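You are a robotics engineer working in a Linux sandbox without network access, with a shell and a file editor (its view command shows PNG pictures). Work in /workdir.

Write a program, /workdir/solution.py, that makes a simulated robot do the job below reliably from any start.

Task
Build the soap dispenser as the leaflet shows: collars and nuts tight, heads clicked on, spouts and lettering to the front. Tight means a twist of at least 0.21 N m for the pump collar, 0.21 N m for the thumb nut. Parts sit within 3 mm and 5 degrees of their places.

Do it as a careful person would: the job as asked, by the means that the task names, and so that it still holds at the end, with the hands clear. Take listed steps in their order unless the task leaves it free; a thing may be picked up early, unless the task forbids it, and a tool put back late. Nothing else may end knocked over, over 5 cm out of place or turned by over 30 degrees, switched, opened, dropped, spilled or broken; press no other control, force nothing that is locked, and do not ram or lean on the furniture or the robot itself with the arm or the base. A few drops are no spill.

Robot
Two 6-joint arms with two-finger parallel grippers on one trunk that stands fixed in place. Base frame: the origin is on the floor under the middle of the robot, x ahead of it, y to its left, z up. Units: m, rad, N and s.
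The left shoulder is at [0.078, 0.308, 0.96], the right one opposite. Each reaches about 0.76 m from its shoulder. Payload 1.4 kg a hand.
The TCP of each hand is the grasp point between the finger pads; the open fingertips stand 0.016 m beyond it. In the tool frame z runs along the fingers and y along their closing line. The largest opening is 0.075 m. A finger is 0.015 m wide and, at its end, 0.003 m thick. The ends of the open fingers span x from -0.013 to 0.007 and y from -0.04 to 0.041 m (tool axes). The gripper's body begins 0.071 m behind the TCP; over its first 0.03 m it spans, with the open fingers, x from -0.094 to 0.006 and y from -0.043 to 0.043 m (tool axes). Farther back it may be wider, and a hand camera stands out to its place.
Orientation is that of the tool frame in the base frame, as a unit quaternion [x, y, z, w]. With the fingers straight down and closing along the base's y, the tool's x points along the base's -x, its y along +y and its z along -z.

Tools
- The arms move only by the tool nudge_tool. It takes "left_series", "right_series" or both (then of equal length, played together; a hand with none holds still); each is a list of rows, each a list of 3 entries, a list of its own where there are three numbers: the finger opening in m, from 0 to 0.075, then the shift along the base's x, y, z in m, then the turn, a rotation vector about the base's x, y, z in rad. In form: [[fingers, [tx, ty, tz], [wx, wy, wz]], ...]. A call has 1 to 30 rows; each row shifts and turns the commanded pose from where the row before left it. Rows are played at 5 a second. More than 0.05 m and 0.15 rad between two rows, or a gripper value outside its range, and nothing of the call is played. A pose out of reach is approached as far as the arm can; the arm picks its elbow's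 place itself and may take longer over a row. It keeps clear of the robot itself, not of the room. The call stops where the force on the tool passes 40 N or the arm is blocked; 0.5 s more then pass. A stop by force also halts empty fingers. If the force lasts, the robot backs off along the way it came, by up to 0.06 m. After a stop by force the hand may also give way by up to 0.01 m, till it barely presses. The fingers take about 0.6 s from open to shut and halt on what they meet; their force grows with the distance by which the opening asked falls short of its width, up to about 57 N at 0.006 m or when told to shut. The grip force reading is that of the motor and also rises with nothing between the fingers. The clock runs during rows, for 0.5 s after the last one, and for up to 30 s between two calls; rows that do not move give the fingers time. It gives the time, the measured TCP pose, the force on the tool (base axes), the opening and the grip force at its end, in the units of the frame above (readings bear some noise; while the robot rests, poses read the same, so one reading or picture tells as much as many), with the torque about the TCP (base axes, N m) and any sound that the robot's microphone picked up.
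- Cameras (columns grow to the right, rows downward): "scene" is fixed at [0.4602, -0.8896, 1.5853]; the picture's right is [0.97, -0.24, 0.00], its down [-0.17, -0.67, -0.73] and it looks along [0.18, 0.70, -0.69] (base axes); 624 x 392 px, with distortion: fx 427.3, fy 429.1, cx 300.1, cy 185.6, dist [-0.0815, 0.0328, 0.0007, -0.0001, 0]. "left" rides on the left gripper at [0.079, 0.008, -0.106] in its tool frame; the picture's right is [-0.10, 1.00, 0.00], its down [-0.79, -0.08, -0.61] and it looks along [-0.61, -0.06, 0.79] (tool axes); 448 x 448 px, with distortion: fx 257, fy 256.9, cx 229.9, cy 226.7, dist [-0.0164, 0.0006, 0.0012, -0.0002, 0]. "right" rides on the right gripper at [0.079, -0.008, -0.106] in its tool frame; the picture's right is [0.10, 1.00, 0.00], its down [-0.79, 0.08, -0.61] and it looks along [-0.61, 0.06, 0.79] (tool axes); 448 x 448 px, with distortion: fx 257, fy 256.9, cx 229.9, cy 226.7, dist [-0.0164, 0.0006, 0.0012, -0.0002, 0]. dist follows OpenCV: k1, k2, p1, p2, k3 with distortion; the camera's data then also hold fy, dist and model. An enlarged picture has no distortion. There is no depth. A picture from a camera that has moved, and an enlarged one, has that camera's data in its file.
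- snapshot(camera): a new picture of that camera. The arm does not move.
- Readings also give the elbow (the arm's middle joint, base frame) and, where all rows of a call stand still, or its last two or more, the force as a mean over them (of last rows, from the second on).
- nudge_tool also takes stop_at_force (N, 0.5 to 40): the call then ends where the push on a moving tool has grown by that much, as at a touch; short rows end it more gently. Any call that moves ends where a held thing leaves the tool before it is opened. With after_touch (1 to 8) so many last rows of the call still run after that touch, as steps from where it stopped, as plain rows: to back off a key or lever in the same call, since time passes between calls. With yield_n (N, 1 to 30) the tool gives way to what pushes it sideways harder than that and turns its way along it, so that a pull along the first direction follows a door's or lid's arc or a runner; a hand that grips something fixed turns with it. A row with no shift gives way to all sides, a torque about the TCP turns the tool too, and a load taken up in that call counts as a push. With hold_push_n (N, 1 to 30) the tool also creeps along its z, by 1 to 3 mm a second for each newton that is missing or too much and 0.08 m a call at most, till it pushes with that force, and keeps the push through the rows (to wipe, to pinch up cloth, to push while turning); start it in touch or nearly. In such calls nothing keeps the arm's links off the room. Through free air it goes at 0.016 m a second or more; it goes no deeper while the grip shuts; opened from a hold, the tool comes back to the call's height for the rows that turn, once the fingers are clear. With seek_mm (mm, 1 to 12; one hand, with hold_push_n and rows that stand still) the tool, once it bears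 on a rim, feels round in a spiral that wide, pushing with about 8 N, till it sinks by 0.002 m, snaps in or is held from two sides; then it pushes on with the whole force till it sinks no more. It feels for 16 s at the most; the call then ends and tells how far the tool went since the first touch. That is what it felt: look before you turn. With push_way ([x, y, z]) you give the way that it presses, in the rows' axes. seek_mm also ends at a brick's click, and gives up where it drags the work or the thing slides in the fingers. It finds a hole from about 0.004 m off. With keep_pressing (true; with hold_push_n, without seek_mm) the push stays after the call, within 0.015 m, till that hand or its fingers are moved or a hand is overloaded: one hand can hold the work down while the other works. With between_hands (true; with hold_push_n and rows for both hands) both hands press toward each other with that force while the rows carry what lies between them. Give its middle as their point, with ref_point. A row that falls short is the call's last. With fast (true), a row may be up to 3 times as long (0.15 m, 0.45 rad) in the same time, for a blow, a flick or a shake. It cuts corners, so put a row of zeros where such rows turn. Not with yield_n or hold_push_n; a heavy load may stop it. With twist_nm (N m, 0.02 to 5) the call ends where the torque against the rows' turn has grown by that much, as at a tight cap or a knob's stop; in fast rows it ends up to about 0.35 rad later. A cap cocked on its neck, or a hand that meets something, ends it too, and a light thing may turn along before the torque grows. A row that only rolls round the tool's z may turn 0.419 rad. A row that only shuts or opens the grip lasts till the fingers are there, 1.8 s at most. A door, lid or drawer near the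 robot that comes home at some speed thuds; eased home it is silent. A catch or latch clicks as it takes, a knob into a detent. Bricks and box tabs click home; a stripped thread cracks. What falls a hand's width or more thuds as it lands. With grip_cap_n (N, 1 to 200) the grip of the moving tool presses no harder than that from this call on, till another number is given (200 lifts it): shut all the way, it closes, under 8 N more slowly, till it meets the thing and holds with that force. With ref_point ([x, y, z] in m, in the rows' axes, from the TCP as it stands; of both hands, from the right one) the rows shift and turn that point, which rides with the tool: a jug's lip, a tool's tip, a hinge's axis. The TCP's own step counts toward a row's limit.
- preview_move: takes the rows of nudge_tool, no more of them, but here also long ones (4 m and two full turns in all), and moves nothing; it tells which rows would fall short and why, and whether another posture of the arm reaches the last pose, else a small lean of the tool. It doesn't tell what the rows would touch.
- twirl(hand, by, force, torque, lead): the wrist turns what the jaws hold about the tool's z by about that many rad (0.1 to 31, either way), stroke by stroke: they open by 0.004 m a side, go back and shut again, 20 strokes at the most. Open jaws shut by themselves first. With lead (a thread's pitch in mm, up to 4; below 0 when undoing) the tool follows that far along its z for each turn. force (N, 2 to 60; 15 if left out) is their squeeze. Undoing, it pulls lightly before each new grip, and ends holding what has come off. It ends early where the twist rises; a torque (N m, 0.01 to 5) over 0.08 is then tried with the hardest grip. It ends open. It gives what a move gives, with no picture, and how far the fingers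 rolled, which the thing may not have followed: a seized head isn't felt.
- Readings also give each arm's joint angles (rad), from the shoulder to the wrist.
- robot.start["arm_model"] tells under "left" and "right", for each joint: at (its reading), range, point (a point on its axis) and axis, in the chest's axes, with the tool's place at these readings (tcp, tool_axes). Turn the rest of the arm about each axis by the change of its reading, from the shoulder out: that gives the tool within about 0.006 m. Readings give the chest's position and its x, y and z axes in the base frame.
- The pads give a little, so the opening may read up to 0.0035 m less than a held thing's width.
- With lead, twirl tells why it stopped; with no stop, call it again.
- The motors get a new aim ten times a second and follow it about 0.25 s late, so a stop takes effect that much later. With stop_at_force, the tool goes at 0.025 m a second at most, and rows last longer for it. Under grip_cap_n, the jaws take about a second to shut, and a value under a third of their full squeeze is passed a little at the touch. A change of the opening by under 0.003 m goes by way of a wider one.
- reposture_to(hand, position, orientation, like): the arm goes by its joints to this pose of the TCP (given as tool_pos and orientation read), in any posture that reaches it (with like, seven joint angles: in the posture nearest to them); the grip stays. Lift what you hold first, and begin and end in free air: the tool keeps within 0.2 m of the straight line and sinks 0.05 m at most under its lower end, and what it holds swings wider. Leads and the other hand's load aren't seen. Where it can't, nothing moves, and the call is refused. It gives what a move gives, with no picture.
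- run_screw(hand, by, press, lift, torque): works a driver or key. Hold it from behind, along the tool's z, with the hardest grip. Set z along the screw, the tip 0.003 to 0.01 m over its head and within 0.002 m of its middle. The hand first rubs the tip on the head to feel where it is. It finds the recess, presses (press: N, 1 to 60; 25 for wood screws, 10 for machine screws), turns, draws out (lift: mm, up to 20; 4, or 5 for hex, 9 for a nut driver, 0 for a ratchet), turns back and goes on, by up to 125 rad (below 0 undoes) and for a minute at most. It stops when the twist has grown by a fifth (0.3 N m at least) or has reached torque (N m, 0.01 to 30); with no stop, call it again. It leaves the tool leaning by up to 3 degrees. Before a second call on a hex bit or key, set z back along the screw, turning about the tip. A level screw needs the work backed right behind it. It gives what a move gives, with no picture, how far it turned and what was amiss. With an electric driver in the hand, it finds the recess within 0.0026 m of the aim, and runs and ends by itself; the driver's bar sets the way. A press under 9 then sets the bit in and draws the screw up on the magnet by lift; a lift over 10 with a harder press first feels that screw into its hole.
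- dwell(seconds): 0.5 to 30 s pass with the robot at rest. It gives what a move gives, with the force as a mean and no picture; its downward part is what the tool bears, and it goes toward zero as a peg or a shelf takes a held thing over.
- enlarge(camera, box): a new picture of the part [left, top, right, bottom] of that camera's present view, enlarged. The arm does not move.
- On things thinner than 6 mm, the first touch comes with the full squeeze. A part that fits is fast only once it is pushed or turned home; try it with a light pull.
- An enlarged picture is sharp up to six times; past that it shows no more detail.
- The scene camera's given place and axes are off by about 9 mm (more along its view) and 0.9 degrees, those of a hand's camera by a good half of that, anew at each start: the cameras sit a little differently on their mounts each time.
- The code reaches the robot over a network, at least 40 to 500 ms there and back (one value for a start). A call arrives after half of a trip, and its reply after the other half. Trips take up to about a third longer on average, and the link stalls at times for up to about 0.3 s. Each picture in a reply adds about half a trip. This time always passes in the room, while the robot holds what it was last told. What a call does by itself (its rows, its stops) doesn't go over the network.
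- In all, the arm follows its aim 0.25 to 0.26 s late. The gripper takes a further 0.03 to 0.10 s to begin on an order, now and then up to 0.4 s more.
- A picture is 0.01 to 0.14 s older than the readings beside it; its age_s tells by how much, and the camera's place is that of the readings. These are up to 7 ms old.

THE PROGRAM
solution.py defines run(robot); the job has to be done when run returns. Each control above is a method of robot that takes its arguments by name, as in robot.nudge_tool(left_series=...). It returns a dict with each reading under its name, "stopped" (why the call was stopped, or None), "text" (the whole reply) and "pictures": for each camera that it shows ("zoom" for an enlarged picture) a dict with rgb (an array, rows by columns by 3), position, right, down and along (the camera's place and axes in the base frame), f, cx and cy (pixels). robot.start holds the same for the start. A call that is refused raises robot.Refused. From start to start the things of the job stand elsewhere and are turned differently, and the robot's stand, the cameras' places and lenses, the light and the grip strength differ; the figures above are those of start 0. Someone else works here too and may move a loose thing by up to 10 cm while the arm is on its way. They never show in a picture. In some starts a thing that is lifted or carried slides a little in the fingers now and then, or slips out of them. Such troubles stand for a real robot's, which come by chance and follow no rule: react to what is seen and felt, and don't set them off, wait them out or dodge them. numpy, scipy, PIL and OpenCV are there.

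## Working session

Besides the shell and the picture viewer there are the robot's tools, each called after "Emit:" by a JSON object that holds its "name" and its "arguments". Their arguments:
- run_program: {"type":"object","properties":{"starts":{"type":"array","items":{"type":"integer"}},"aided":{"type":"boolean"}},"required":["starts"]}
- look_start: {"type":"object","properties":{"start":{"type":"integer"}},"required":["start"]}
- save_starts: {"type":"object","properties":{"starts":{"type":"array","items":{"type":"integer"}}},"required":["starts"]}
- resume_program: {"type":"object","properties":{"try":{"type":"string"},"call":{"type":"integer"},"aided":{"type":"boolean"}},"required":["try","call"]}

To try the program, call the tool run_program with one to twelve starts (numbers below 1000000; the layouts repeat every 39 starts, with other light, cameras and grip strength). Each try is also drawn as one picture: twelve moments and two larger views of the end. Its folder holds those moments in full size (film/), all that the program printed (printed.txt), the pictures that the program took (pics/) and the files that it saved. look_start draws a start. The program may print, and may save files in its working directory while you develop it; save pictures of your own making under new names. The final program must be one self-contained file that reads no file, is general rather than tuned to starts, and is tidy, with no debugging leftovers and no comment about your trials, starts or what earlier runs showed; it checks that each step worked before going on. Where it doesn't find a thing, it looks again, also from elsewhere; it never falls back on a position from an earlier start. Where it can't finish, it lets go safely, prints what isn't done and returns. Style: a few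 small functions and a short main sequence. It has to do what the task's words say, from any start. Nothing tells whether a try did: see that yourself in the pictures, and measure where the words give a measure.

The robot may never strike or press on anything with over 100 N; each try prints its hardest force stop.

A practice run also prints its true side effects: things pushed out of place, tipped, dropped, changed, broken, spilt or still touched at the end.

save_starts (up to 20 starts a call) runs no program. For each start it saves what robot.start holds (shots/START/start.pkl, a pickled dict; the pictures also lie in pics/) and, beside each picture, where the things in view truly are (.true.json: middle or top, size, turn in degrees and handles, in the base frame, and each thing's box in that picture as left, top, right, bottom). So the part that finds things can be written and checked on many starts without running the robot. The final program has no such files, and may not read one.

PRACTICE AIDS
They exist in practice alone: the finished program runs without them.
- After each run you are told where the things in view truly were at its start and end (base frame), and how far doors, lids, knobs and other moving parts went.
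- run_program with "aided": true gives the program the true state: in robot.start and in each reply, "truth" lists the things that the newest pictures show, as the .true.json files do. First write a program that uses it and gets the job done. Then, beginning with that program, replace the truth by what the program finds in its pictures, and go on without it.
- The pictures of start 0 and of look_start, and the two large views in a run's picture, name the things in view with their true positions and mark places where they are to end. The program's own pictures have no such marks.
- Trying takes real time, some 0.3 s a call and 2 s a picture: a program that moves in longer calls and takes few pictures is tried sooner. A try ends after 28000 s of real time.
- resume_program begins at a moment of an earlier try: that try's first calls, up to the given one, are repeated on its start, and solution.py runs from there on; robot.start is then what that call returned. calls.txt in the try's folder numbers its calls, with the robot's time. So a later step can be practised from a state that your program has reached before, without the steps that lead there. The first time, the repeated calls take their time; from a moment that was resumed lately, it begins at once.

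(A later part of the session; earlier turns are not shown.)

```bash
cd /workdir; cat src/b_shape.py src/e_cell.py
```

```text
# ---------------------------------------------------------------- models of things (given in mm)

def circle(radius, z, x=0., y=0., count=40):
    t = np.linspace(0, 2 * np.pi, count, endpoint=False)
    return np.c_[x + radius * np.cos(t), y + radius * np.sin(t), np.full(count, z)]


def oblong(xs, ys, z, radius=0.):
    corners = np.array([[xs[1], ys[1]], [xs[0], ys[1]], [xs[0], ys[0]], [xs[1], ys[0]]])
    centres = corners - radius * np.array([[1, 1], [-1, 1], [-1, -1], [1, -1]])
    t = (np.arange(4)[:, None] + np.linspace(0, 1, 5 if radius else 1)) * np.pi / 2
    flat = (centres[:, None] + radius * np.stack([np.cos(t), np.sin(t)], 2)).reshape(-1, 2)
    return np.c_[flat, np.full(len(flat), z)]


def about(middle, half):
    return middle - half, middle + half


class Shape:
    """Convex solids, whose outlines show as edges, and creases drawn on them."""

    def __init__(self, colour=None, turns=1):
        self.colour, self.turns = colour, [turn(Z, 2 * np.pi * k / turns) for k in range(turns)]
        self.points, self.creases, self.solids = np.zeros((0, 3)), np.zeros((0, 2), int), []
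        self.blocks, self.cloud, self.core = np.zeros((0, 7)), np.zeros((0, 3)), np.zeros((0, 3))
        self.rests, self.grips = [np.eye(4)], []

    def add(self, points):
        self.points = np.r_[self.points, np.asarray(points) * MM]
        return np.arange(len(self.points) - len(points), len(self.points))

    def crease(self, points, closed=True):
        ids = self.add(points)
        self.creases = np.r_[self.creases, np.c_[ids, np.roll(ids, -1)][:len(ids) if closed else -1]]
        return self

    def solid(self, *parts, rounding=0., outlined=True):
        """Adds the hull of these points, a rounded block around it, and points all over and well inside it."""
        ids = self.add(np.concatenate(parts))
        planes = np.unique(ConvexHull(self.points[ids]).equations.round(6), axis=0)
        self.solids.append((ids, planes, outlined))
        low, high = self.points[ids].min(0), self.points[ids].max(0)
        self.blocks = np.r_[self.blocks, [[*(low + high) / 2, *(high - low) / 2, rounding * MM]]]
        grid = np.array(list(itertools.product(*(np.linspace(a, b, min(int((b - a) / .014) + 3, 21))
                                                 for a, b in zip(low, high)))))
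        grid = grid[(grid @ planes[:, :3].T + planes[:, 3]).max(1) < 2 * MM]
        self.cloud = np.r_[self.cloud, grid]
        some = np.random.default_rng(0).choice(grid, int(2.5 * len(grid) ** .45))
        self.core = np.r_[self.core, some + np.clip((low + high) / 2 - some, -.005, .005) * .6]
        return self

    def box(self, xs, ys, zs, radius=0.):
        low, high = (oblong(xs, ys, z, radius) for z in zs)
        if not radius:
            for edge in zip(low, high):
                self.crease(edge, closed=False)
        return self.solid(low, high, rounding=radius).crease(high).crease(low)

    def lathe(self, *profile, x=0., y=0., rims=()):
        """A convex turned solid through (radius, z) points; rims lists the points that show as creases."""
        for i in rims:
            self.crease(circle(*profile[i], x, y))
        return self.solid(*(circle(*point, x, y) for point in profile), rounding=max(profile)[0])

    def pipe(self, start, end, radius):
        ring = circle(radius, 0, count=16)
        ring = ring[:, :1] * [0, 1, 0] + ring[:, 1:2] * np.cross(unit(np.subtract(end, start)), [0, 1, 0])
        return self.solid(start + ring, end + ring)

    def middle(self):
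        return (self.points.min(0) + self.points.max(0)) / 2

    def resting(self, *leans):
        """Sets the ways to rest on a floor, each as a turn about the thing's own z and a tilt, in degrees."""
        self.rests = []
        for spin, tilt in leans:
            T = turn(Y, tilt * DEG) @ turn(Z, spin * DEG) @ shift(-self.middle())
            self.rests.append(shift(0, 0, -apply(T, self.points)[:, Z].min()) @ T)
        return self

    def held(self, point, width, yaws, pitches, *traits, shallow=0, **named):
        """Adds grips that pinch the thing about this point, or a little short of it."""
        for yaw, pitch in itertools.product(yaws, pitches):
            tool = hand_at(np.array(point) * MM, yaw * DEG, pitch * DEG) @ shift(-PINCH - shallow * MM * UP)
            balls = hand_balls(width * MM + .006)
            if (self.distance(apply(tool, balls[:, :3])) > balls[:, 3]).all():
                self.grips.append(Grip(tool, width * MM, *traits, **named))
        return self

    def distance(self, points):
        centres, halves, rounding = self.blocks[:, :3], self.blocks[:, 3:6], self.blocks[:, 6]
        outside = lambda a, b: np.hypot(np.maximum(a, 0), np.maximum(b, 0)) + np.minimum(np.maximum(a, b), 0)
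        x, y, z = np.moveaxis(abs(points[..., None, :] - centres) - halves, -1, 0)
        return outside(outside(x + rounding, y + rounding) - rounding, z).min(-1)

    def hides(self, points, eye, grow):
        """Which of these points cannot be seen from the eye when the solids are grown."""
        hidden, rays = np.zeros(len(points), bool), unit(points - eye)
        middles, radii = self.blocks[:, :3] - eye, np.linalg.norm(self.blocks[:, 3:6], axis=1) + .003
        grazed = (middles ** 2).sum(1) - (rays @ middles.T) ** 2 < radii ** 2
        for k in np.flatnonzero(grazed.any(0)):
            near, planes = grazed[:, k], self.solids[k][1]
            at_point = points[near] @ planes[:, :3].T + planes[:, 3] - grow
            at_eye = planes[:, :3] @ eye + planes[:, 3] - grow
            crossing = at_point / (at_point - at_eye + 1e-12)
            enters = np.where(at_point > 0, np.where(at_eye > 0, 2, crossing), 0).max(1)
            leaves = np.where((at_eye > 0) & (at_point <= 0), crossing, 1).min(1)
            hidden[near] |= enters < leaves
        return hidden


# ---------------------------------------------------------------- the hand

# play widens the miss that a grip allows; spin is how far the thing may turn about its axis as it is lifted
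Grip = collections.namedtuple('Grip', 'tool width cost play spin', defaults=(0., 1., 0.))
LAST_RESORT = 2.5
WIDEST = .075
PINCH = np.array([-1, 0, 9]) * MM     # the spot on the pads that meets a part
FINGERTIP = np.array([1, 0, 16]) * MM
FINGER_EDGE = np.array([(-59.7, 2.9, -47), (-17.2, .1, .1), (-4.2, 0, 14.2), (6, .1, 14.9), (6.4, 2.8, 16),
                        (6.6, 7.8, -12.6), (6.6, 15.8, -31.9)])
FINGER_BALLS = np.array([(5, 14.5, 1.5), (-3, 13, 1.5), (4.5, 6, 2), (-9, 6, 2), (4, -3, 2.5), (-6, -3, 2.5),
                         (-17, -3, 2), (3, -13, 4), (-11, -13, 4), (-26, -13, 3), (0, -30, 6), (-18, -30, 6),
                         (-40, -30, 5), (-52, -40, 7), *((x, -54, 10) for x in (-3, -24, -45, -65)), (-82, -60, 10)])
BODY_BALLS = np.array([(x, y, -93, 23) for x in (-72, -44, -16) for y in (-21, 21)] + [
    (x, y, -78, 10) for x, ys in ((-87, range(-36, 37, 12)), (-66, (-36, 36)), (-44, (-36, 36))) for y in ys] + [
    (-44, 0, -130, 36), (-44, 0, -170, 40), (-44, 0, -225, 40), (20, 0, -125, 12), (55, 0, -120, 12), (86, 0, -114, 24)])


@functools.lru_cache(None)
def hand_shape(opening):
    """The hand as its camera sees it, at an opening in mm."""
    shape = Shape()
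    tip = [(-4.2, 0, 14.2), (6.4, 0, 16), (6.4, 2.8, 16), (-17.2, 0, 0)]
    neck = [(6.6, 0, -12.6), (6.6, 7.8, -12.6), (-28.6, 0, -12.6)]
    root = [(6.6, 0, -56), (6.6, 27, -56), (-68, 2, -56), (-68, 20, -56)]
    for side in 1, -1:
        edge, *rings = ((np.array(ring) + [0, opening / 2, 0]) * [1, side, 1] for ring in (FINGER_EDGE, tip, neck, root))
        shape.crease(edge, closed=False).solid(*rings[:2], outlined=False).solid(*rings[1:], outlined=False)
    return shape.solid(*(oblong((-94, 10), (-70, 70), z) for z in (-60, -75)), outlined=False)


@functools.lru_cache(None)
def limb_shapes(margin):
    """Boxes around the forearm and around the hand's body, grown by a margin in mm."""
    def boxes(*spans):
        shape = Shape()
        for span in spans:
            shape.box(*(np.array(span) + [-margin, margin]))
        return shape
    return (boxes([(-40, 285), (-45, 45), (-40, 100)]),
            boxes([(-95, 10), (-46, 46), (-115, margin / 2 - 71)], [(-85, 0), (-42, 42), (-270, -115)],
                  [(0, 112), (-30, 30), (-145, -90)]))


def hand_balls(opening):
    """Spheres (x, y, z, radius) that fill the hand."""
    x, z, radius = FINGER_BALLS.T * MM
    return np.concatenate([np.c_[x, side * (opening / 2 + radius), z, radius] for side in (1, -1)] + [BODY_BALLS * MM])


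# ---------------------------------------------------------------- the kit

AROUND, SQUARE, STEEP = range(0, 360, 15), range(0, 360, 90), (8, 15, 22, 30, 38, 46)
ROWS = {'green': 68, 'purple': 0, 'orange': -68}
POSTS = 124, -124


def bracket_shape():
    shape = Shape('grey').box((-43, 28), (-138, 138), (0, 26), 5).box((28, 30.9), (-100, 100), (0, 74.3))
    for y in ROWS.values():
        shape.crease(oblong(about(0, 21.7), about(y, 24.8), 26)).crease(oblong(about(-34, 2.65), about(y, 22.9), 26))
    for y in POSTS:
        shape.lathe((7, 26), (7, 113.8), y=y, rims=[1]).lathe((3.8, 113.8), (3.8, 135.3), (3.1, 136), y=y)
        shape.crease(circle(3.5, 28, 59.7, np.sign(y) * 34, 16)[:, ::-1])
    for y in POSTS:
        shape.held((0, y, 62), 14, range(0, 360, 20), (25, 38, 50, 62), play=1.5)
    return shape


def plate_shape(colour):
    shape = Shape(colour).box((-1.95, 1.95), (-21.9, 21.9), (0, 29.9)).resting((0, 90), (180, 90))
    return shape.held((0, 0, 24), 44, (0,), STEEP).held((0, 0, 24), 4, (90, 270), STEEP, 1.2)


def refill_shape(colour):
    rings = [oblong(about(0, 16.1 + 5 * np.sin(t)), about(0, 19.1 + 5 * np.sin(t)), z, 5 * np.sin(t) + .01)
             for t in np.linspace(0, np.pi / 2, 4) for z in (5 - 5 * np.cos(t), 104 + 5 * np.cos(t))]
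    shape = Shape(colour, 2).solid(*rings, rounding=5).lathe((11.4, 109), (11.4, 123), (10.9, 124))
    shape.crease(circle(8.5, 124)).resting((0, 0), (0, 90), (90, 90))
    for width, yaws in (48, (0, 180)), (42, (90, 270)):
        for z, cost in (88, 0), (62, .2), (30, .8):
            shape.held((0, 0, z), width, yaws, range(-180, 180, 12), cost, 2)
        for z in 12, 26, 62, 96:
            shape.held((0, 0, z), width, yaws, range(-180, 180, 6), LAST_RESORT, 1.5, shallow=7)
    shape.held((0, 0, 119), 23, AROUND, (-50, -35, -20, 5, 75, 90, 105, 120), LAST_RESORT, spin=12 * DEG)
    return shape.held((0, 0, 119), 23, AROUND, (20, 35, 50, 62), 1, spin=12 * DEG)


def insert_shape():
    shape = Shape('grey', 24).lathe((2.55, 0), (2.55, 73)).lathe((2.55, 73), (7.5, 83), (7.5, 113))
    shape.lathe((11.6, 113), (11.6, 115), rims=[1]).lathe((6.45, 115), (6.45, 129.8), (5.5, 130.8))
    shape.lathe((3.95, 130.8), (3.95, 138.2), (3.2, 139)).resting((0, 85.4))
    return shape.held((0, 0, 126.5), 13, AROUND, (22, 30, 38, 46, 54))


def collar_shape():
    shape = Shape('black', 24).lathe((15.5, 0), (15.5, 14.2), (14.5, 17), rims=[2]).crease(circle(7.15, 17))
    return shape.held((0, 0, 11), 31, AROUND, STEEP)


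def with_bar(shape, z):
    shape.box((-23, 23), (-138, 138), (z, z + 8), 6)
    for radius, ys in (17.1, ROWS.values()), (4.55, POSTS):
        for y in ys:
            shape.crease(circle(radius, z + 8, y=y))
    return shape


def bar_shape():
    return with_bar(Shape('grey', 2), 0).held((0, 0, 6), 46, (90, 270), STEEP)


def nut_shape():
    shape = Shape('gold', 24).lathe((13.9, 4.1), (13.9, 13.3), (13, 14.2), rims=[2]).crease(circle(4.3, 14.2))
    shape.lathe((7.2, 0), (7.2, 4.1))
    return shape.held((0, 0, 10.5), 28, AROUND, STEEP)


def head_shape():
    shape = Shape('grey').lathe((12, 9.6), (12, 19.1), (11, 20.2), rims=[1, 2]).lathe((6.4, 0), (6.4, 9.6))
    shape.pipe((-11, 0, 15.8), (-30, 0, 15.8), 3.8).pipe((-30, 0, 15.8), (-36, 0, 11), 3.8)
    return shape.held((0, 0, 15), 24, range(-60, 61, 15), STEEP)


def mat_shape(xs, ys, thickness):
    """A mat, which the fingers may seem to graze since its height is not known exactly."""
    shape = Shape('blue').box(xs, ys, (-thickness, 0), 10)
    shape.blocks[0, Z] -= 2.5 * MM
    return shape


def left_mat_shape(stocked=False):
    shape = mat_shape((-35, 204), (-142.4, 142.4), 8)
    blue = shape.core[shape.core[:, X] > .04]
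    for y in 100, -100:
        shape.box((-29.8, 29.8), about(y, 5), (0, 8))
    for y in 90, 0, -90:
        shape.box(about(75, 7.7), about(y, 27.7), (0, 10.5), 2)
        if stocked:
            shape.box(about(75, 1.95), about(y, 21.9), (0, 29.9))
    if stocked:
        with_bar(shape, 8)
    shape.core = blue
    return shape


def right_mat_shape():
    shape = mat_shape((-230, 29.7), (-120, 120), 7.3).box((-20, 20), (-100, 100), (106.8, 116.2), 4)
    for y in 96.2, -96.2:
        shape.box((-19.3, 19.3), about(y, 3.8), (0, 106.8))
    return shape


def room_shape(tray):
    """The table, its cluttered back and the wall, as they lie around the right mat; tray is a low thing's height."""
    shape, wall = Shape(), WALL / MM
    for xs, ys, zs in (((-280, 600), (-900, wall), (-200, -9.5)), ((55, 600), (-900, 320), (-8, 230)),
                       ((55, 600), (320, 460), (-8, tray)), ((172, 600), (320, wall), (-8, 230)),
                       ((-900, 600), (wall, wall + 70), (-200, 700))):
        shape.box(xs, ys, zs)
    return shape


# ---------------------------------------------------------------- the work place and how it is looked at

NESTED, ADRIFT = doubt(1.5, .4, 2, 2), doubt(60, .4, .3, 8)
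IN_HAND = np.array([1.5 * MM, .4 * MM, 1.5 * MM, 1 * DEG, 2.5 * DEG, 1 * DEG])
SLIDE = IN_HAND * [1, .1, 1, .1, 1, .1]


def slide_doubt(thing):
    """The doubt that a slide in the fingers adds to a held thing's pose."""
    lever = adjoint(inv(thing.local) @ shift(PINCH))
    return lever * (4 * SLIDE) ** 2 @ lever.T


def convincing(fit, least):
    return bool(fit and fit.surprise < 45 and fit.tint > .15 and (fit.score > .38 or fit.count >= 25 and fit.merit() > least))


def apparent_radius(view, arm, shape):
    """About how many pixels a shape on the table reaches from its middle."""
    return view.focus / (arm.camera.pose()[Z, 3] - TABLE) * np.linalg.norm(np.ptp(shape.points, axis=0)) / 2.4


class Seat(collections.namedtuple('Seat', 'parent local entry clear mouth rest lead')):
    """Where a part belongs.

    Above that place it meets the tight fit at entry, is free of all at clear and meets its thread, whose pitch is
    lead, at rest; mouth is the height of the tight fit's rim.
    """

    def pose(self):
        return self.parent.pose() @ self.local

    def height(self, thing):
        return (inv(self.pose()) @ thing.pose())[Z, 3]

    def holds(self, thing):
        return thing.parent is self.parent and self.height(thing) < .0025 + (self.entry if self.lead else 0)


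def seats(cell):
    """Every part with its seat, in the leaflet's order."""
    def on(parent, x, y, z, entry, clear=0, mouth=0, rest=0, lead=0):
        sizes = np.array([entry, clear or entry, mouth or entry, rest, lead]) * MM
        return Seat(parent, shift(x * MM, y * MM, z * MM), *sizes)

    bracket, rows = cell.bracket, sorted(ROWS.values())
    return {**{plate: on(bracket, -34, y, 15, 11) for plate, y in zip(cell.plates[::-1], rows)},
            **{refill: on(bracket, 0, y, 5, 21) for refill, y in zip(cell.refills[::-1], rows)},
            **{insert: on(refill, 0, 0, 11.5, 35.5, 112.5, 112.5) for insert, refill in zip(cell.inserts, cell.refills)},
            **{collar: on(refill, 0, 0, 112.5, 14, 38, rest=8.5, lead=3) for collar, refill in zip(cell.collars, cell.refills)},
            cell.bar: on(bracket, 0, 0, 113.8, 22.2, 41),
            **{nut: on(bracket, 0, y, 121.8, 14.2, rest=9, lead=1.25) for nut, y in zip(cell.nuts, POSTS)},
            **{head: on(insert, 0, 0, 130.8, 8.2) for head, insert in zip(cell.heads, cell.inserts)}}


class Cell:
    """The arms, the things, and what the cameras tell about them."""

    def __init__(self, robot):
        self.belief = belief = Belief()
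        self.left, self.right = self.arms = [Arm(robot, belief, name) for name in ('left', 'right')]
        self.mats = [Thing(belief, 'left mat', left_mat_shape(True)), Thing(belief, 'right mat', right_mat_shape())]
        self.room, self.fence = room_shape(35), room_shape(230)
        self.trunk = Shape().box((-100, 185), (-450, 450), (740, 900), 20)
        self.keep_out = Shape().lathe((240, 0), (240, 165))     # where a bracket that is lost may stand
        self.bracket = Thing(belief, 'bracket', bracket_shape())
        self.plates = [Thing(belief, colour + ' plate', plate_shape(colour)) for colour in ROWS]
        self.refills = [Thing(belief, colour + ' refill', refill_shape(colour)) for colour in ROWS]
        self.inserts, self.collars, self.heads, self.nuts = (
            [Thing(belief, f'{name} {k + 1}', shape()) for k in range(count)] for name, shape, count in (
                ('insert', insert_shape, 3), ('collar', collar_shape, 3), ('head', head_shape, 3),
                ('nut', nut_shape, 2)))
        self.bar = Thing(belief, 'lock bar', bar_shape())
        self.things = [member for member in belief.members if getattr(member, 'shape', None)]
        self.seats, self.missing, self.dice = seats(self), {}, np.random.default_rng(0)
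        self.troubles = Trouble, robot.Refused, ValueError

    def other(self, arm):
        return self.arms[arm is self.left]

    def site(self):
        """The level frame of the right mat, in which the room is laid out."""
        return shift(*self.mats[1].local[:2, 3], TABLE + MAT) @ turn(Z, heading(self.mats[1].local))

    def known(self, *but):
        return [thing for thing in self.things if thing.placed() and thing not in but]

    def floor(self, points):
        """Index of the mat under each point, or -1 for the table."""
        index = np.full(len(points), -1)
        for k, mat in enumerate(self.mats):
            if mat.local is not None:
                block = mat.shape.blocks[0]
                index[(abs(apply(inv(mat.pose()), points) - block[:3]) < block[3:6])[:, :2].all(1)] = k
        return index

    def hang_screens(self, view, arm, thing):
        to_camera = inv(arm.camera.pose())
        view.screens = [(other.shape, to_camera @ other.pose(), 0 if other is thing.parent else .6 * MM)
                        for other in self.known(thing)]
        view.screens += [(shape, to_camera @ pose, 3 * MM) for shape, pose in self.other(arm).bodies()]
        view.screens += [(arm.bodies()[-1][0], to_camera @ arm.pose(), 1.5 * MM)]

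    def measure(self, view, arm, thing, least=GOOD_FIT):
        """Fits a thing near where it is believed to be, and learns from the fit if it is good."""
        self.hang_screens(view, arm, thing)
        expected, cov = self.belief.expect(arm.eye_on(thing), thing)
        fit = best_fit(view, thing.shape, expected, cov)
        if not convincing(fit, least) and thing is self.other(arm).held:
            fit = best_fit(view, thing.shape, expected, cov + slide_doubt(thing))
            if not convincing(fit, 1.5 * least) or fit.count < 50:
                return False
            thing.loosen(4 * SLIDE, PINCH)
        if convincing(fit, least):
            self.belief.learn(arm.eye_on(thing), thing, fit.pose, fit.weight, fit.pull)
        return convincing(fit, least)

    def look(self, arm, *things, at=None, margin=.012, least=GOOD_FIT):
        """Measures things in one picture that frames them, or the points at; tells which were seen."""
        points = np.concatenate([apply(thing.pose(), thing.shape.points) for thing in things]) if at is None else at
        view = arm.photograph(points, margin)
        return [self.measure(view, arm, thing, least) for thing in things]

    def measure_fingers(self, arm):
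        """Learns from the fingers' outline how the camera sits on the hand."""
        view = arm.photograph(apply(arm.pose(), np.zeros((1, 3))), arm.width / 2 + .024)
        fit = best_fit(view, hand_shape(round(arm.width / MM)), *self.belief.expect(arm.camera, arm), 5)
        good = fit is not None and fit.merit() > .25
        if good:
            self.belief.learn(arm.camera, arm, fit.pose, fit.weight, fit.pull)
        return good

    def resting_poses(self, view, arm, thing, region, spacing, yaws):
        """Batches of poses, turned alike, in which a thing could rest on pixels of its colour."""
        shape, camera = thing.shape, arm.camera.pose()
        mask = cv2.dilate(view.mask(shape.colour).astype(np.uint8), np.ones((5, 5))) | view.blind
        pixels = np.mgrid[:view.size[0]:spacing, :view.size[1]:spacing].reshape(2, -1).T
        rays = view.rays(pixels[view.sample(mask, pixels) > 0]) @ camera[:3, :3].T
        rays = rays[rays[:, Z] < -.1]
        bulk = shape.blocks[shape.blocks[:, 3:6].prod(1).argmax(), :3]
        for rest in shape.rests:
            on = lambda level: camera[:3, 3] + rays * ((level + apply(rest, bulk)[Z] - camera[Z, 3]) / rays[:, Z])[:, None]
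            places = on(TABLE + MAT * ((self.floor(on(TABLE + MAT / 2)) >= 0) | (thing in self.mats)))
            places = places[region(places)]
            for yaw in yaws(rest) if len(places) else ():
                poses = np.tile(turn(Z, yaw) @ rest, (len(places), 1, 1))
                poses[:, :3, 3] = places - poses[0, :3, :3] @ bulk
                yield poses

    def likely_poses(self, view, arm, thing, region, sector, spacing):
        shape, to_camera = thing.shape, inv(arm.camera.pose())
        step = np.clip(1.5 * spacing / apparent_radius(view, arm, shape), 3 * DEG, 15 * DEG)

        def yaws(rest):
            half = min(sector, np.pi / len(shape.turns)) if rest[Z, Z] ** 2 > .99 else np.pi
            return np.arange(-int(half / step), int(half / step) + 1) * step

        batches, blurred = list(self.resting_poses(view, arm, thing, region, spacing, yaws)), view.blurred(spacing / 2)
        if not batches:
            return []
        poses = np.concatenate(batches)
        scores = np.concatenate([sightings(blurred, shape, to_camera, batch, spacing) for batch in batches])
        best = np.argsort(-scores)[:min(3000, (scores > scores.max() / 3).sum())]
        marks = np.c_[poses[best, :3, 3], poses[best, 2, :3] * .03, poses[best, :2, 2] * .03, poses[best, :2, 0] * .03 / len(shape.turns)]
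        return [poses[best[k]] for k in peaks(scores[best], marks, .018, 6)]

    def discover(self, view, arm, thing, region, sector=np.pi, nests=()):
        """Searches a view for a thing that sits in one of its nests, or rests in a region, turned within a sector."""
        thing.forget()
        self.hang_screens(view, arm, thing)
        view.blind = view.shadow(*view.screens[-4:])
        spacing = int(np.clip(apparent_radius(view, arm, thing.shape) / 16, 3, 11))
        for options in lambda: nests, lambda: [(None, T) for T in self.likely_poses(view, arm, thing, region, sector, spacing)]:
            tried = [(*self.try_pose(view, arm, thing, *option, spacing), option) for option in options()]
            merit, fit, (parent, local) = max(tried, key=lambda entry: entry[0], default=(0, None, (None, None)))
            if merit > GOOD_FIND:
                thing.put(parent, local, NESTED if parent else ADRIFT)
                return fit
        thing.forget()

    def try_pose(self, view, arm, thing, parent, local, spacing):
        thing.put(parent, local, NESTED if parent else ADRIFT)
        if self.crowded(thing):
            return 0, None
        self.hang_screens(view, arm, thing)
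        shape, (expected, cov) = thing.shape, self.belief.expect(arm.camera, thing)
        fit = best_fit(view, shape, expected, cov if parent else pinned(view, shape, expected, cov, spacing), 2)
        if not fit or fit.count < 20:
            return 0, None
        spill = 0 if parent else coloured_share(view, shape.colour, view.pixels(apply(fit.pose, halo(view, shape, fit.pose))))[0]
        return fit.merit() * fit.tint * (1 - spill / 2) ** 2, fit

    def crowded(self, thing):
        """Whether a thing, as it is believed to lie, would be deep inside another."""
        core = apply(thing.pose(), thing.shape.core)
        return any((other.shape.distance(apply(inv(other.pose()), core)) < 0).mean() > .3
                   for other in self.known(thing, *self.mats))
```

```bash
cd /workdir; cat src/f_move.py src/j_clear.py
```

```text
# ---------------------------------------------------------------- moving without touching

def obstacles(cell, *but):
    fixed = [(cell.trunk, np.eye(4))]
    if cell.mats[1].local is not None:
        fixed.append((cell.room, cell.site()))
    if cell.bracket in cell.missing:
        fixed.append((cell.keep_out, shift(*cell.missing[cell.bracket][:2], TABLE)))
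    return fixed + bodies_of(cell.known(*but))


def bodies_of(things):
    return [(thing.shape, thing.pose()) for thing in things]


def surroundings(cell, arm):
    return obstacles(cell, arm.held) + cell.other(arm).bodies(45)


def clearance(balls, poses, bodies, far=.05):
    """For each pose, the least distance from spheres in its frame to these bodies."""
    centres = balls[:, :3] @ poses[:, :3, :3].swapaxes(1, 2) + poses[:, None, :3, 3]
    radii, room = np.tile(balls[:, 3], (len(poses), 1)), np.full(centres.shape[:2], far)
    for shape, pose in bodies:
        local = apply(inv(pose), centres)
        near = (abs(local - shape.middle()) < np.ptp(shape.points, axis=0) / 2 + far + radii[..., None]).all(2)
        room[near] = np.minimum(room[near], shape.distance(local[near]) - radii[near])
    return room.min(1)


def as_balls(points):
    return np.c_[points, np.zeros(len(points))]


def laden_balls(arm):
    load = [as_balls(apply(arm.held.local, arm.held.shape.cloud))] if arm.held else []
    return np.concatenate([hand_balls(arm.width), hand_balls(max(arm.width, arm.opening)), *load])


def raised(arm, T, height):
    """A pose within reach that is like T, but at least so high."""
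    outward = unit((T[:3, 3] - arm.base) * [1, 1, 0])
    lift = UP * max(height - T[Z, 3], 0)
    options = np.array([nudged(T, np.r_[lift - .06 * k * outward * DEG * 6, np.cross(outward, UP) * k * 3 * DEG])
                        for k in range(16)])
    return options[np.minimum(arm.slack(options), .03).argmax()]


def room_along(arm, corners, bodies):
    """The tool poses on a way through some corners, and the room that each body and the wall leave in them."""
    joints = [arm.joints(), *map(within_limits, solve_joints(arm.base, np.array(corners)))]
    joints = np.concatenate([np.linspace(a, b, int(abs(b - a).max() / .03) + 2) for a, b in zip(joints, joints[1:])])
    poses, balls = np.array([joint_frames(arm.base, q)[-1] for q in joints]), laden_balls(arm)
    return poses, np.array([clearance(balls, poses, [body]) for body in bodies] + [arm.wall_room(joints) + .01])


def rate_way(arm, corners, bodies):
    """The length of a way through tool poses, and a cost for flying close or low."""
    (poses, room), balls = room_along(arm, corners, bodies), laden_balls(arm)
    steps = np.diff(poses[:, :3, 3], axis=0)
    along = np.r_[0, np.cumsum(np.linalg.norm(steps, axis=1))]
    wanted = np.minimum(np.minimum(room[:, :1] - .002 + .2 * along, room[:, -1:] - .002 + .2 * (along[-1] - along)), .028)
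    lack = np.maximum(wanted - room, 0) * np.where(room < .006, 2, 1 - np.clip(room, 0, .03) / .04)
    low = (poses[1:, Z, :3] @ balls[:, :3].T - balls[:, 3]).min(1) + poses[1:, Z, 3] < TABLE + .135
    return along[-1], 60 * lack.max(1).sum() + 3 * max(np.linalg.norm(steps[low, :2], axis=1).sum() - .05, 0)


def strikes(cell, arm, corners):
    room = room_along(arm, corners, obstacles(cell, arm.held)[1:] + cell.other(arm).bodies(10))[1]
    return (room.min(1) < np.minimum(room[:, [0, -1]].min(1), 0) - .002).any()


def ways_to(cell, arm, target):
    """Ways in order of simplicity, each with the risk at which the search may end after it."""
    yield [target], .02
    for height in np.arange(.85, 1.11, .05):
        start, end = (raised(arm, T, height) for T in (arm.pose(), target))
        yield [start, end, target], .05 + .5 * (height - .85)
    for count in range(60):
        height = cell.dice.uniform(.9, 1.1)
        vias = [nudged(raised(arm, T, height), cell.dice.normal(0, doubt(40, 0, 8, 12))) for T in (arm.pose(), target)]
        vias = [vias[0], home(arm), vias[1]] if count % 3 == 0 else vias
        if (arm.slack(np.array(vias)) > 0).all():
            yield [*vias, target], .5 + count / 40


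def go(cell, arm, target, steady=True):
    """Takes the hand to a pose by a short way that keeps clear of everything."""
    bodies, ways = surroundings(cell, arm), []
    for corners, bearable in ways_to(cell, arm, target):
        length, risk = rate_way(arm, corners, bodies)
        ways.append((length + risk, risk, corners))
        if min(ways, key=lambda way: way[0])[1] < bearable:
            break
    for _, _, corners in sorted(ways, key=lambda way: way[0]):
        if not strikes(cell, arm, corners):
            return arm.sweep(corners, steady, hold=3 * steady)
    raise Trouble(f'the {arm.name} hand has no free way')


def home(arm):
    return hand_at([.27, .36 if arm.side > 0 else -.44, 1.07], 0, 25 * DEG)


def take_turn(cell, arm):
    """Sends the other arm home before this one works."""
    other = cell.other(arm)
    if np.linalg.norm(gap(other.pose(), home(other))[:3]) > .06:
        go(cell, other, home(other), steady=False)


def vantage(cell, arm, point, distance, yaw=0., pitch=15., room=.035, drawback=lambda eye: 0):
    """A free pose from which the camera sees a point well, near the given yaw off the arm's line and pitch."""
    line = np.arctan2(*(point - arm.base)[1::-1])
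    options = np.array(list(itertools.product(range(-90, 91, 15), range(-16, 57, 8), (8, 16, 24), (-24, 0, 24), (1, 1.15, 1.3, 1.6))))
    poses = np.array([hand_at([0, 0, 0], line + a * DEG, b * DEG) for a, b in options[:, :2]])
    sight = unit(np.c_[np.tan(options[:, 2:4] * DEG) * [-1, 1], np.ones(len(options))]) * options[:, 4:] * distance
    poses[:, :3, 3] = point - np.einsum('nij,nj->ni', poses[:, :3, :3], sight + arm.mount[:3, 3])
    slack, balls, bodies = arm.slack(poses), laden_balls(arm), surroundings(cell, arm)
    costs = (((options - [yaw, pitch, 18, 0, 1]) / [30, 15, 10, 17, .25]) ** 2).sum(1) + (.14 / np.maximum(slack, .06)) ** 2
    order = np.argsort(costs)
    free = (k for batch in np.array_split(order[slack[order] > .06], 20)
            for k in batch[clearance(balls, poses[batch], bodies, room + .001) > room])
    least, best = np.inf, None
    for k in itertools.takewhile(lambda k: costs[k] < least, free):
        cost = costs[k] + drawback(apply(poses[k], arm.mount[:3, 3]))
        if cost < least:
            least, best = cost, poses[k]
    return best


def view_from(cell, arm, point, distance, yaw=0., pitch=15., room=.035):
    take_turn(cell, arm)
    pose = vantage(cell, arm, np.asarray(point), distance, yaw, pitch, room)
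    if pose is not None:
        go(cell, arm, pose)
    return pose is not None


# ---------------------------------------------------------------- finding things

def centre(thing):
    return apply(thing.pose(), thing.shape.middle())


def within(point, radius):
    return lambda places: np.linalg.norm((places - point)[:, :2], axis=1) < radius


def on_table(cell):
    def region(places):
        x, y, _ = apply(inv(cell.site()), places).T
        return (x > -.29) & (x < np.where(y > .42, .22, .07)) & (y > -.4) & (y < WALL)
    return region


def search_near(cell, arm, thing, place, radius=.03, **options):
    """Searches for a thing around a place, from near by and enlarged, and learns from what is seen."""
    size = np.linalg.norm(np.ptp(thing.shape.points, axis=0))
    for yaw in 0, 40:
        if view_from(cell, arm, place, .17 + radius + .55 * size, yaw, 10, .05):
            view = arm.photograph(place[None], radius + .55 * size)
            fit = cell.discover(view, arm, thing, within(place, radius + size / 4), nests=nests(cell, thing), **options)
            if fit:
                cell.belief.learn(arm.camera, thing, fit.pose, fit.weight, fit.pull)
                return True
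    thing.forget()
    return False


def comb(cell, things, lookouts, region, distance=.4, **options):
    """Looks at places (arm, point, yaw) one after another until all these things are found."""
    for arm, point, yaw in lookouts:
        if things and view_from(cell, arm, point, distance, yaw, 10):
            view = arm.photograph()
            glimpsed = [thing for thing in things if cell.discover(view, arm, thing, region, **options)]
            found = [thing for thing in glimpsed if search_near(cell, arm, thing, centre(thing), **options)]
            things = [thing for thing in things if thing not in found]
    if things:
        raise Trouble('cannot find the ' + ', '.join(thing.name for thing in things))


def calibrate(cell, arm, mat):
    """Finds how the camera sits, finds the arm's mat, and learns the joints' errors from several views of it."""
    for opening in .02, .04, .03, .012:
        arm.grip(opening)
        if cell.measure_fingers(arm) and opening > .02:
            break
    arm.opening = WIDEST
    lookouts = [(arm, [x, y * arm.side, TABLE], 0) for y in (.3, .45, .15) for x in (.43, .55, .33)]
    comb(cell, [mat], lookouts, lambda places: places[:, Y] * arm.side > 0, .46, sector=20 * DEG)
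    for yaw, pitch, distance in (0, 30, .4), (-60, 15, .38), (-30, -5, .36), (60, 15, .38), (30, 35, .36):
        if view_from(cell, arm, centre(mat) * [1, 1, 0] + UP * TABLE, distance, yaw, pitch, .05):
            cell.look(arm, mat)


def nests(cell, thing):
    """Where a part may sit in the kit's holders or, once it was lost, in its seat: (parent, pose in it)."""
    (left, right), found = cell.mats, []
    if thing in cell.plates:
        found = [(left, shift(.075, y, 0)) for y in (.09, 0, -.09)]
    if thing in cell.inserts:
        found = [(right, shift(0, y, .0035)) for y in (.062, 0, -.062)]
    if thing is cell.bar:
        found = [(left, shift(0, 0, .008))]
    if thing in cell.missing and (seat := cell.seats.get(thing)) and seat.parent.placed():
        found += [(seat.parent, seat.local @ shift(0, 0, z)) for z in np.arange(0, min(seat.entry, .016), .002)]
    return found


def take_stock(cell, arm, mat, things):
    """Finds the small parts on a mat; gives those that are not there."""
    middle = centre(mat) * [1, 1, 0] + UP * TABLE
    for yaw, ahead in (0, .02), (0, .12), (-35, .06), (35, .06):
        if things and view_from(cell, arm, middle + [ahead, 0, ahead / 2], .3, yaw):
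            view = arm.photograph(apply(mat.pose(), mat.shape.points), .02)
            cell.measure(view, arm, mat)
            for thing in list(things):
                region = lambda places: (cell.floor(places) == cell.mats.index(mat)) & (not nests(cell, thing))
                fit = cell.discover(view, arm, thing, region, nests=nests(cell, thing))
                if fit:
                    cell.belief.learn(arm.camera, thing, fit.pose, fit.weight, fit.pull)
                    things.remove(thing)
    return things


def table_lookouts(cell, point):
    """Places from which to search the table, those near a point first."""
    places = apply(cell.site(), [(x, y, 0) for x in (-.17, .03) for y in (-.2, .05, .3, .55, .8)])
    places = sorted(places, key=lambda place: np.linalg.norm(place - point))
    return [(cell.arms[int(place[Y] < -.05)], place, yaw) for yaw in (0, 45, -45) for place in places]


def survey(cell):
    for arm in cell.arms:
        arm.sweep([home(arm)])
    calibrate(cell, cell.right, cell.mats[1])
    cell.left.wall = apply(cell.site(), [-.1, WALL, 0])[Y]
    calibrate(cell, cell.left, cell.mats[0])
    cell.mats[0].shape = left_mat_shape()
    missing = take_stock(cell, cell.right, cell.mats[1], cell.inserts + cell.collars + cell.nuts + cell.heads)
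    between_mats = (centre(cell.mats[0]) + centre(cell.mats[1])) / 2 * [1, 1, 0] + UP * TABLE
    lookouts = [(cell.right, between_mats, 0), *table_lookouts(cell, between_mats)]
    comb(cell, [cell.bracket], lookouts, on_table(cell), .42)
    for arm in cell.right, cell.left:
        if view_from(cell, arm, centre(cell.bracket), .36, 0, 20):
            cell.look(arm, cell.bracket)
    missing += take_stock(cell, cell.left, cell.mats[0], cell.plates + [cell.bar])
    comb(cell, cell.refills + missing, table_lookouts(cell, centre(cell.mats[0]) + [.1, 0, 0]), on_table(cell), .4)


# ---------------------------------------------------------------- bringing the bracket within reach of both hands

TRAIL = .26     # a bracket dragged by one post trails like a cart with wheels this far behind it


def best_spot(cell):
    """Where the bracket is best built on (x, y, yaw): between the mats, near the table's edge, facing the robot."""
    x, y, _ = cell.site()[:3, 3]
    return np.array([max(x - .205, .39), np.clip(-.02, y + .275, y + .31), 0])


def misplacement(spots, best):
    """Below 1 where the bracket stands well enough."""
    off = spots - best
    off[..., 2] = wrap(off[..., 2])
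    return abs(off / [.055, .045, 18 * DEG]).max(-1)


def spot_of(thing):
    return np.r_[thing.pose()[:2, 3], heading(thing.pose())]


def dragged(spots, post, way, length):
    """Where the bracket ends if a post is drawn along a line, at the angle way to the line from the other post."""
    outward = spots[..., 2] + np.sign(post) * np.pi / 2
    left = 2 * np.arctan(np.tan(way / 2) * np.exp(-length / TRAIL))
    place = (spots[..., 0] + 1j * spots[..., 1] + abs(post) * np.exp(1j * outward)
             + np.exp(1j * (outward + way)) * (length - abs(post) * np.exp(-1j * left)))
    return np.stack([place.real, place.imag, spots[..., 2] + way - left], -1)


def floor_plan(cell):
    """A function that tells how much room the bracket has at spots."""
    grid = np.moveaxis(np.mgrid[.1:.9:.004, -.5:.5:.004, :1], 0, -1)[:, :, 0] + UP * (TABLE + .004)
    room = np.min([thing.shape.distance(apply(inv(thing.pose()), grid))
                   for thing in cell.known(cell.bracket) if not thing.parent], 0)
    local = apply(inv(cell.site()), grid)
    room = np.min([room, cell.fence.distance(local + .1 * UP), local[..., X] + .31], 0)
    rim = np.add.outer([-.043, .031], 1j * np.linspace(-.137, .137, 8)).ravel()

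    def room_at(spots):
        points = spots[..., :1] + 1j * spots[..., 1:2] + rim * np.exp(1j * spots[..., 2:])
        cells = (np.stack([points.real, points.imag], -1) - grid[0, 0, :2]) / .004 + .5
        rows, columns = np.moveaxis(np.clip(cells.astype(int), 0, np.array(room.shape) - 1), -1, 0)
        return room[rows, columns].min(-1)
    return room_at


def plan_drags(cell, first_drags):
    """Of the first drags (post, way, length) that a hand can make, the one that starts the shortest series."""
    room_at, best, spots, firsts, costs = floor_plan(cell), best_spot(cell), spot_of(cell.bracket)[None], None, np.zeros(1)
    drags = np.array(np.meshgrid(np.array(POSTS) * MM, np.arange(-120, 121, 15) * DEG, np.arange(.02, .17, .02), indexing='ij'))
    margin = min(room_at(spots)[0] - .004, .008)
    for _ in range(9):
        ends = dragged(spots[:, None, None, None], *drags)
        post = ends[..., :2] + drags[0, ..., None] * np.stack([-np.sin(ends[..., 2]), np.cos(ends[..., 2])], -1)
        reach = np.min([np.linalg.norm(post - arm.base[:2], axis=-1) for arm in cell.arms], 0)
        room = np.minimum.accumulate(room_at(ends), -1)
        free = (room > margin) & (np.maximum.accumulate(reach, -1) < .68)
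        parents, *which = np.nonzero(free if firsts is not None else free & first_drags(drags, ends[0], free[0]))
        if not len(parents):
            break
        spots, made = ends[(parents, *which)], drags[(slice(None), *which)].T
        firsts = made if firsts is None else firsts[parents]
        costs = costs[parents] + np.maximum(.025 - room[(parents, *which)], 0) * 15 + abs(made[:, 1]) ** 4 / 100
        off = misplacement(spots, best)
        if off.min() < .6:
            return firsts[np.where(off < .6, costs + off, np.inf).argmin()]
        order = np.argsort(costs + abs(wrap(spots[:, 2])) / .6 + np.linalg.norm(spots[:, :2] - best[:2], axis=1) / .12)
        kept = order[np.sort(np.unique((spots[order] // [.015, .015, .1]) @ [1, 1e3, 1e6], return_index=True)[1])[:250]]
        spots, firsts, costs = spots[kept], firsts[kept], costs[kept]
    raise Trouble('there is no room to turn the bracket round')


def post_shift(bracket, post, way, length):
    return length * (bracket.pose() @ turn(Z, np.sign(post) * np.pi / 2 + way))[:3, X]


def drag_costs(cell, drags):
    """The cost of each drag (rows) with each arm and grip (columns)."""
    bracket = cell.bracket
    tools, start = np.array([grip.tool for grip in bracket.shape.grips]), bracket.pose()
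    poses = np.array([start] + [shift(post_shift(bracket, *drag)) @ start for drag in drags])
    costs = grip_costs(cell, bracket, bracket.shape.grips, poses, 0)
    costs = costs[0] + costs[1:]
    for row, drag, (x, y, yaw) in zip(costs, drags, dragged(spot_of(bracket), *drags.T)):
        end = inv(shift(x, y, TABLE) @ turn(Z, yaw)) @ shift(post_shift(bracket, *drag)) @ start
        fits = (tools[:, Y, 3] * drag[0] > 0) & (clearance(hand_balls(.024), end @ tools, [(bracket.shape, np.eye(4))]) > 0)
        row[~np.tile(fits, 2)] = np.inf
    return costs


def drag(cell, post, way, length):
    bracket = cell.bracket
    side, index = divmod(drag_costs(cell, np.array([[post, way, length]])).argmin(), len(bracket.shape.grips))
    arm, grip = cell.arms[side], bracket.shape.grips[index]
    reach_around(cell, arm, bracket, grip)
    arm.grip(0, 20)
    start, step, pull = arm.pose(), post_shift(bracket, post, way, length), 3 + 3 * abs(np.cos(way))
    drawn = lambda: unit(step) @ (arm.pose() - start)[:3, 3]
    try:
        for _ in range(4):
            arm.slide(shift(step) @ start, pace=.25, lead=arm.pushing(pull * unit(step)))
            if length - drawn() < .008:
                break
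            pull = min(pull + (length - drawn()) / .008, 11)
    finally:
        x, y, yaw = dragged(spot_of(bracket), post, way, drawn())
        bracket.put(None, shift(x, y, TABLE) @ turn(Z, yaw), doubt(5, .5, .2, 7), apply(arm.pose(), PINCH))
    let_go(cell, arm, grip.width + .012, .1)
    view_from(cell, arm, centre(bracket), .33, 0, 20)
    see(cell, arm, bracket, doubt(2, .2, .1, 1))


def park(cell, thing, region=lambda places: True):
    """Puts a thing out of the way, upright if it can stand, a refill beside the left mat; tells whether there was room."""
    aside = lambda places: (apply(inv(cell.site()), places)[:, Y] > .55) | (thing not in cell.refills)
    places = free_places(cell, thing, lambda places: region(places) & aside(places))
    if len(places):
        set_down(cell, *bring(cell, thing, places[places[:, Z, Z] > places[:, Z, Z].max() - .1], LIFT))
    return len(places) > 0


def clear_way(cell, thing, goals, rise):
    """Puts aside the loose things that keep the hands from a part or from its goal poses."""
    ends = np.array([centre(thing), goals[0, :3, 3]])
    away = lambda places: np.linalg.norm(places[..., None, :2] - ends[:, :2], axis=-1).min(-1)

    def cost(ignored):
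        grips, start = first_grips(cell, thing, ignored)
        return (start + np.minimum(grip_costs(cell, thing, grips, goals, rise, ignored).min(0), 12)).min()

    for _ in range(3):
        near = [other for other in cell.known(thing, cell.bracket, *cell.mats) if not other.parent and away(centre(other)) < .24]
        if not near or (now := cost([])) < 6 or now <= cost(near) + 5:
            return
        other = max(near, key=lambda other: (cost([each for each in near if each is not other]), -away(centre(other))))
        if not park(cell, other, lambda places: away(places) > max(away(centre(other)) + .05, .17)):
            return


def hook_behind(thing, yaw, pitch, roll, depth):
    """The tool pose in which the shut fingers slant over a round part and reach so deep down behind it."""
    beyond = np.ptp(thing.shape.points[:, Y]) / 2 + .003 + depth * np.tan(pitch + 10 * DEG)
    tip = apply(thing.pose(), (thing.shape.points[:, Z].max() - depth) * UP) + beyond * turn(Z, yaw)[:3, X]
    return hand_at(tip, yaw, pitch) @ turn(Z, roll) @ shift(-FINGERTIP)


def rake(cell, thing):
    """Draws a low, round part that no grip reaches out of its nook."""
    if thing not in cell.collars + cell.nuts or first_grips(cell, thing)[1].min() < 12:
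        return
    draws = list(itertools.product(np.arange(-60, 61, 10) * DEG, (.045, .065, .085)))
    hooks = list(itertools.product(np.arange(36, 65, 4) * DEG, (np.pi / 2, -np.pi / 2), (.004, .008)))
    steps = np.array([shift(-length * turn(Z, yaw)[:3, X]) for yaw, length in draws])
    tools, bodies = np.array([[hook_behind(thing, yaw, *hook) for hook in hooks] for yaw, _ in draws]), obstacles(cell, thing)
    poses = tools, shift(.006 * UP) @ tools, steps[:, None] @ tools
    costs = (grip_costs(cell, thing, thing.shape.grips, steps @ thing.pose(), LIFT).min(1)[:, None]
             + sum(crowding(way.reshape(-1, 4, 4), 0, bodies) for way in poses).reshape(tools.shape[:2])
             - 750 * np.array(hooks)[:, 2] + [pose_costs(arm, *poses) for arm in cell.arms])
    side, draw, hook = np.unravel_index(costs.argmin(), costs.shape)
    if not np.isfinite(costs.min()):
        return
    arm, step, tool = cell.arms[side], steps[draw], inv(thing.pose()) @ poses[1][draw, hook]
    take_turn(cell, arm)
    arm.grip(0, LIGHT_GRIP)
    go(cell, arm, thing.pose() @ tool @ shift(0, 0, -.06))
    see(cell, arm, thing, doubt(2, .2, .2, 2))
    arm.slide(thing.pose() @ tool, pace=.2)
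    arm.trim(thing.pose() @ tool, FINGERTIP, 4 * CLOSE, tries=3)
    arm.sink(.005, 1)
    arm.slide(step @ arm.pose(), pace=.15, lead=arm.pushing(unit(step[:3, 3]) - UP))
    thing.put(None, step @ thing.pose(), doubt(8, .4, .3, 20))
    arm.slide(backed_off(arm.pose(), .04))
    arm.opening = WIDEST
    view_from(cell, arm, centre(thing), .22, 0, 20)
    see(cell, arm, thing, doubt(2, .2, .2, 2))


def make_room(cell):
    """Clears the refills from around the bracket and drags it to where both hands can work on it."""
    bracket, placed = cell.bracket, lambda: misplacement(spot_of(cell.bracket), best_spot(cell)) < 1
    for refill in sorted(cell.refills, key=lambda refill: -centre(refill)[Y]):
        near = bracket.shape.distance(apply(inv(bracket.pose()), centre(refill))) < .13
        x, y, _ = apply(inv(cell.site()), centre(refill))
        if not refill.parent and x < .06 and y < .49 and (near or not placed()):
            clear_way(cell, refill, refill.pose()[None], LIFT)
            park(cell, refill)

    def first_drags(drags, ends, free):
        free = free.copy()
        free[free] = drag_costs(cell, drags[:, free].T).min(1) < 25
        return free

    for _ in range(14):
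        if placed():
            return
        drag(cell, *plan_drags(cell, first_drags))
    raise Trouble('the bracket does not come round')
```

```bash
cd /workdir; cat dev/m7.py dev/l.sh dev/ld.py; cat dev/build.py; nproc; free -g | head -2
```

```text
for n in ('rake','recover','withdraw','park','make_room','check_bracket','lose','find_again'): traced(n)
_slid=has_slid
def has_slid(cell,view,arm):
    r=_slid(cell,view,arm)
    if r: say('SLID',arm.held.name)
    return r
_settle=Arm.settle
def settle(s):
    n=DEV['n']; a=s.pose(); _settle(s); say('settle',s.name,DEV.get('tool'),fmt6(gap(a,s.pose())))
Arm.settle=settle
_recover=recover
def recover(*a,**k):
    try: return _recover(*a,**k)
    except Trouble as e: say('FAILED recover :',e); print('c%d recover: %s'%(DEV['n'],e)); raise
_drag=drag
def drag(cell,*a):
    want=dragged(spot_of(cell.bracket),*a); say('DRAG',np.array(a)*[1e3,1/DEG,1e3]); _drag(cell,*a); say('DRAGGED',spot_of(cell.bracket)*[1e3,1e3,1/DEG],'wanted',want*[1e3,1e3,1/DEG])
_persist=persist
def persist(cell,step,*things):
    tag=things[0].name if things else step.__name__.replace('g','make_room') if step.__name__=='g' else step.__name__
    if tag in DEV['done']: return
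    def logged(*a):
        try: return step(*a)
        except Trouble as e: say('FAILED',tag,':',e); print('c%d %s: %s'%(DEV['n'],tag,str(e)[:90])); raise
        except Exception as e: say('FAILED',tag,traceback.format_exc()); print('c%d %s: EXC %r'%(DEV['n'],tag,e)); raise Trouble(repr(e))
    _persist(cell,logged,*things); DEV['done'].append(tag); checkpoint(cell,tag,done=list(DEV['done']))
def dev_main(cell,state):
    global Cell
    DEV['done']=list(state['extra'].get('done',['survey'])) if state else []
    if state: cell.mats[0].shape=left_mat_shape()
    Cell=lambda robot:cell; real_run(None)
#!/bin/bash
# l.sh run from to [more excluded] : short log
/workdir/dev/lg.sh $1 $2 $3 "${4:-fit }|settle|withdraw|trim 0" 140 | sed -E "s/ sd \[[^]]*\]//; s/ T \[.*//; s/ true .*//"
import os; os.environ['SRC']='a-z'
exec(open('/workdir/dev/lib.py').read())
class Rb:
    Refused=KeyError
    start=pickle.load(open('/workdir/shots/0/start.pkl','rb'))
def load(run,call):
    state=pickle.load(open(f'/workdir/runs/{run}/cp_{call:04d}.pkl','rb')); cell=Cell(Rb); ms=cell.belief.members
    if len(ms) > len(state['members']): ms = [m for m in ms if m.name != 'close-up']
    ids = np.concatenate([np.arange(m.slot.start, m.slot.stop) for m in ms]); cell.belief.cov[np.ix_(ids, ids)] = state['cov']
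    for m,d in zip(ms,state['members']):
        for k,v in d.items(): setattr(m,k,ms[v[1]] if isinstance(v,tuple) and v[0]=='member' else v)
    return cell
def moves(run): return {m['n']:m for m in pickle.load(open(f'/workdir/runs/{run}/moves.pkl','rb'))}
import sys,glob,zlib,base64
# build.py main.py [checkpoint]  -> dev solution ;  build.py final
src=''.join(open(f).read() for f in sorted(glob.glob('/workdir/src/[a-z]_*.py')))
if sys.argv[1]!='final':
    st=base64.b85encode(zlib.compress(open(sys.argv[2],'rb').read())).decode() if len(sys.argv)>2 else ''
    src+=open('/workdir/dev/wrap.py').read()+open('/workdir/dev/tr2.py').read()+open(sys.argv[1]).read()+'\nSTATE = %r\n'%st
compile(src,'solution.py','exec'); open('/workdir/solution.py','w').write(src); print(src.count('\n'),'lines')
2
               total        used        free      shared  buff/cache   available
Mem:               3           0           2           0           1           3
```

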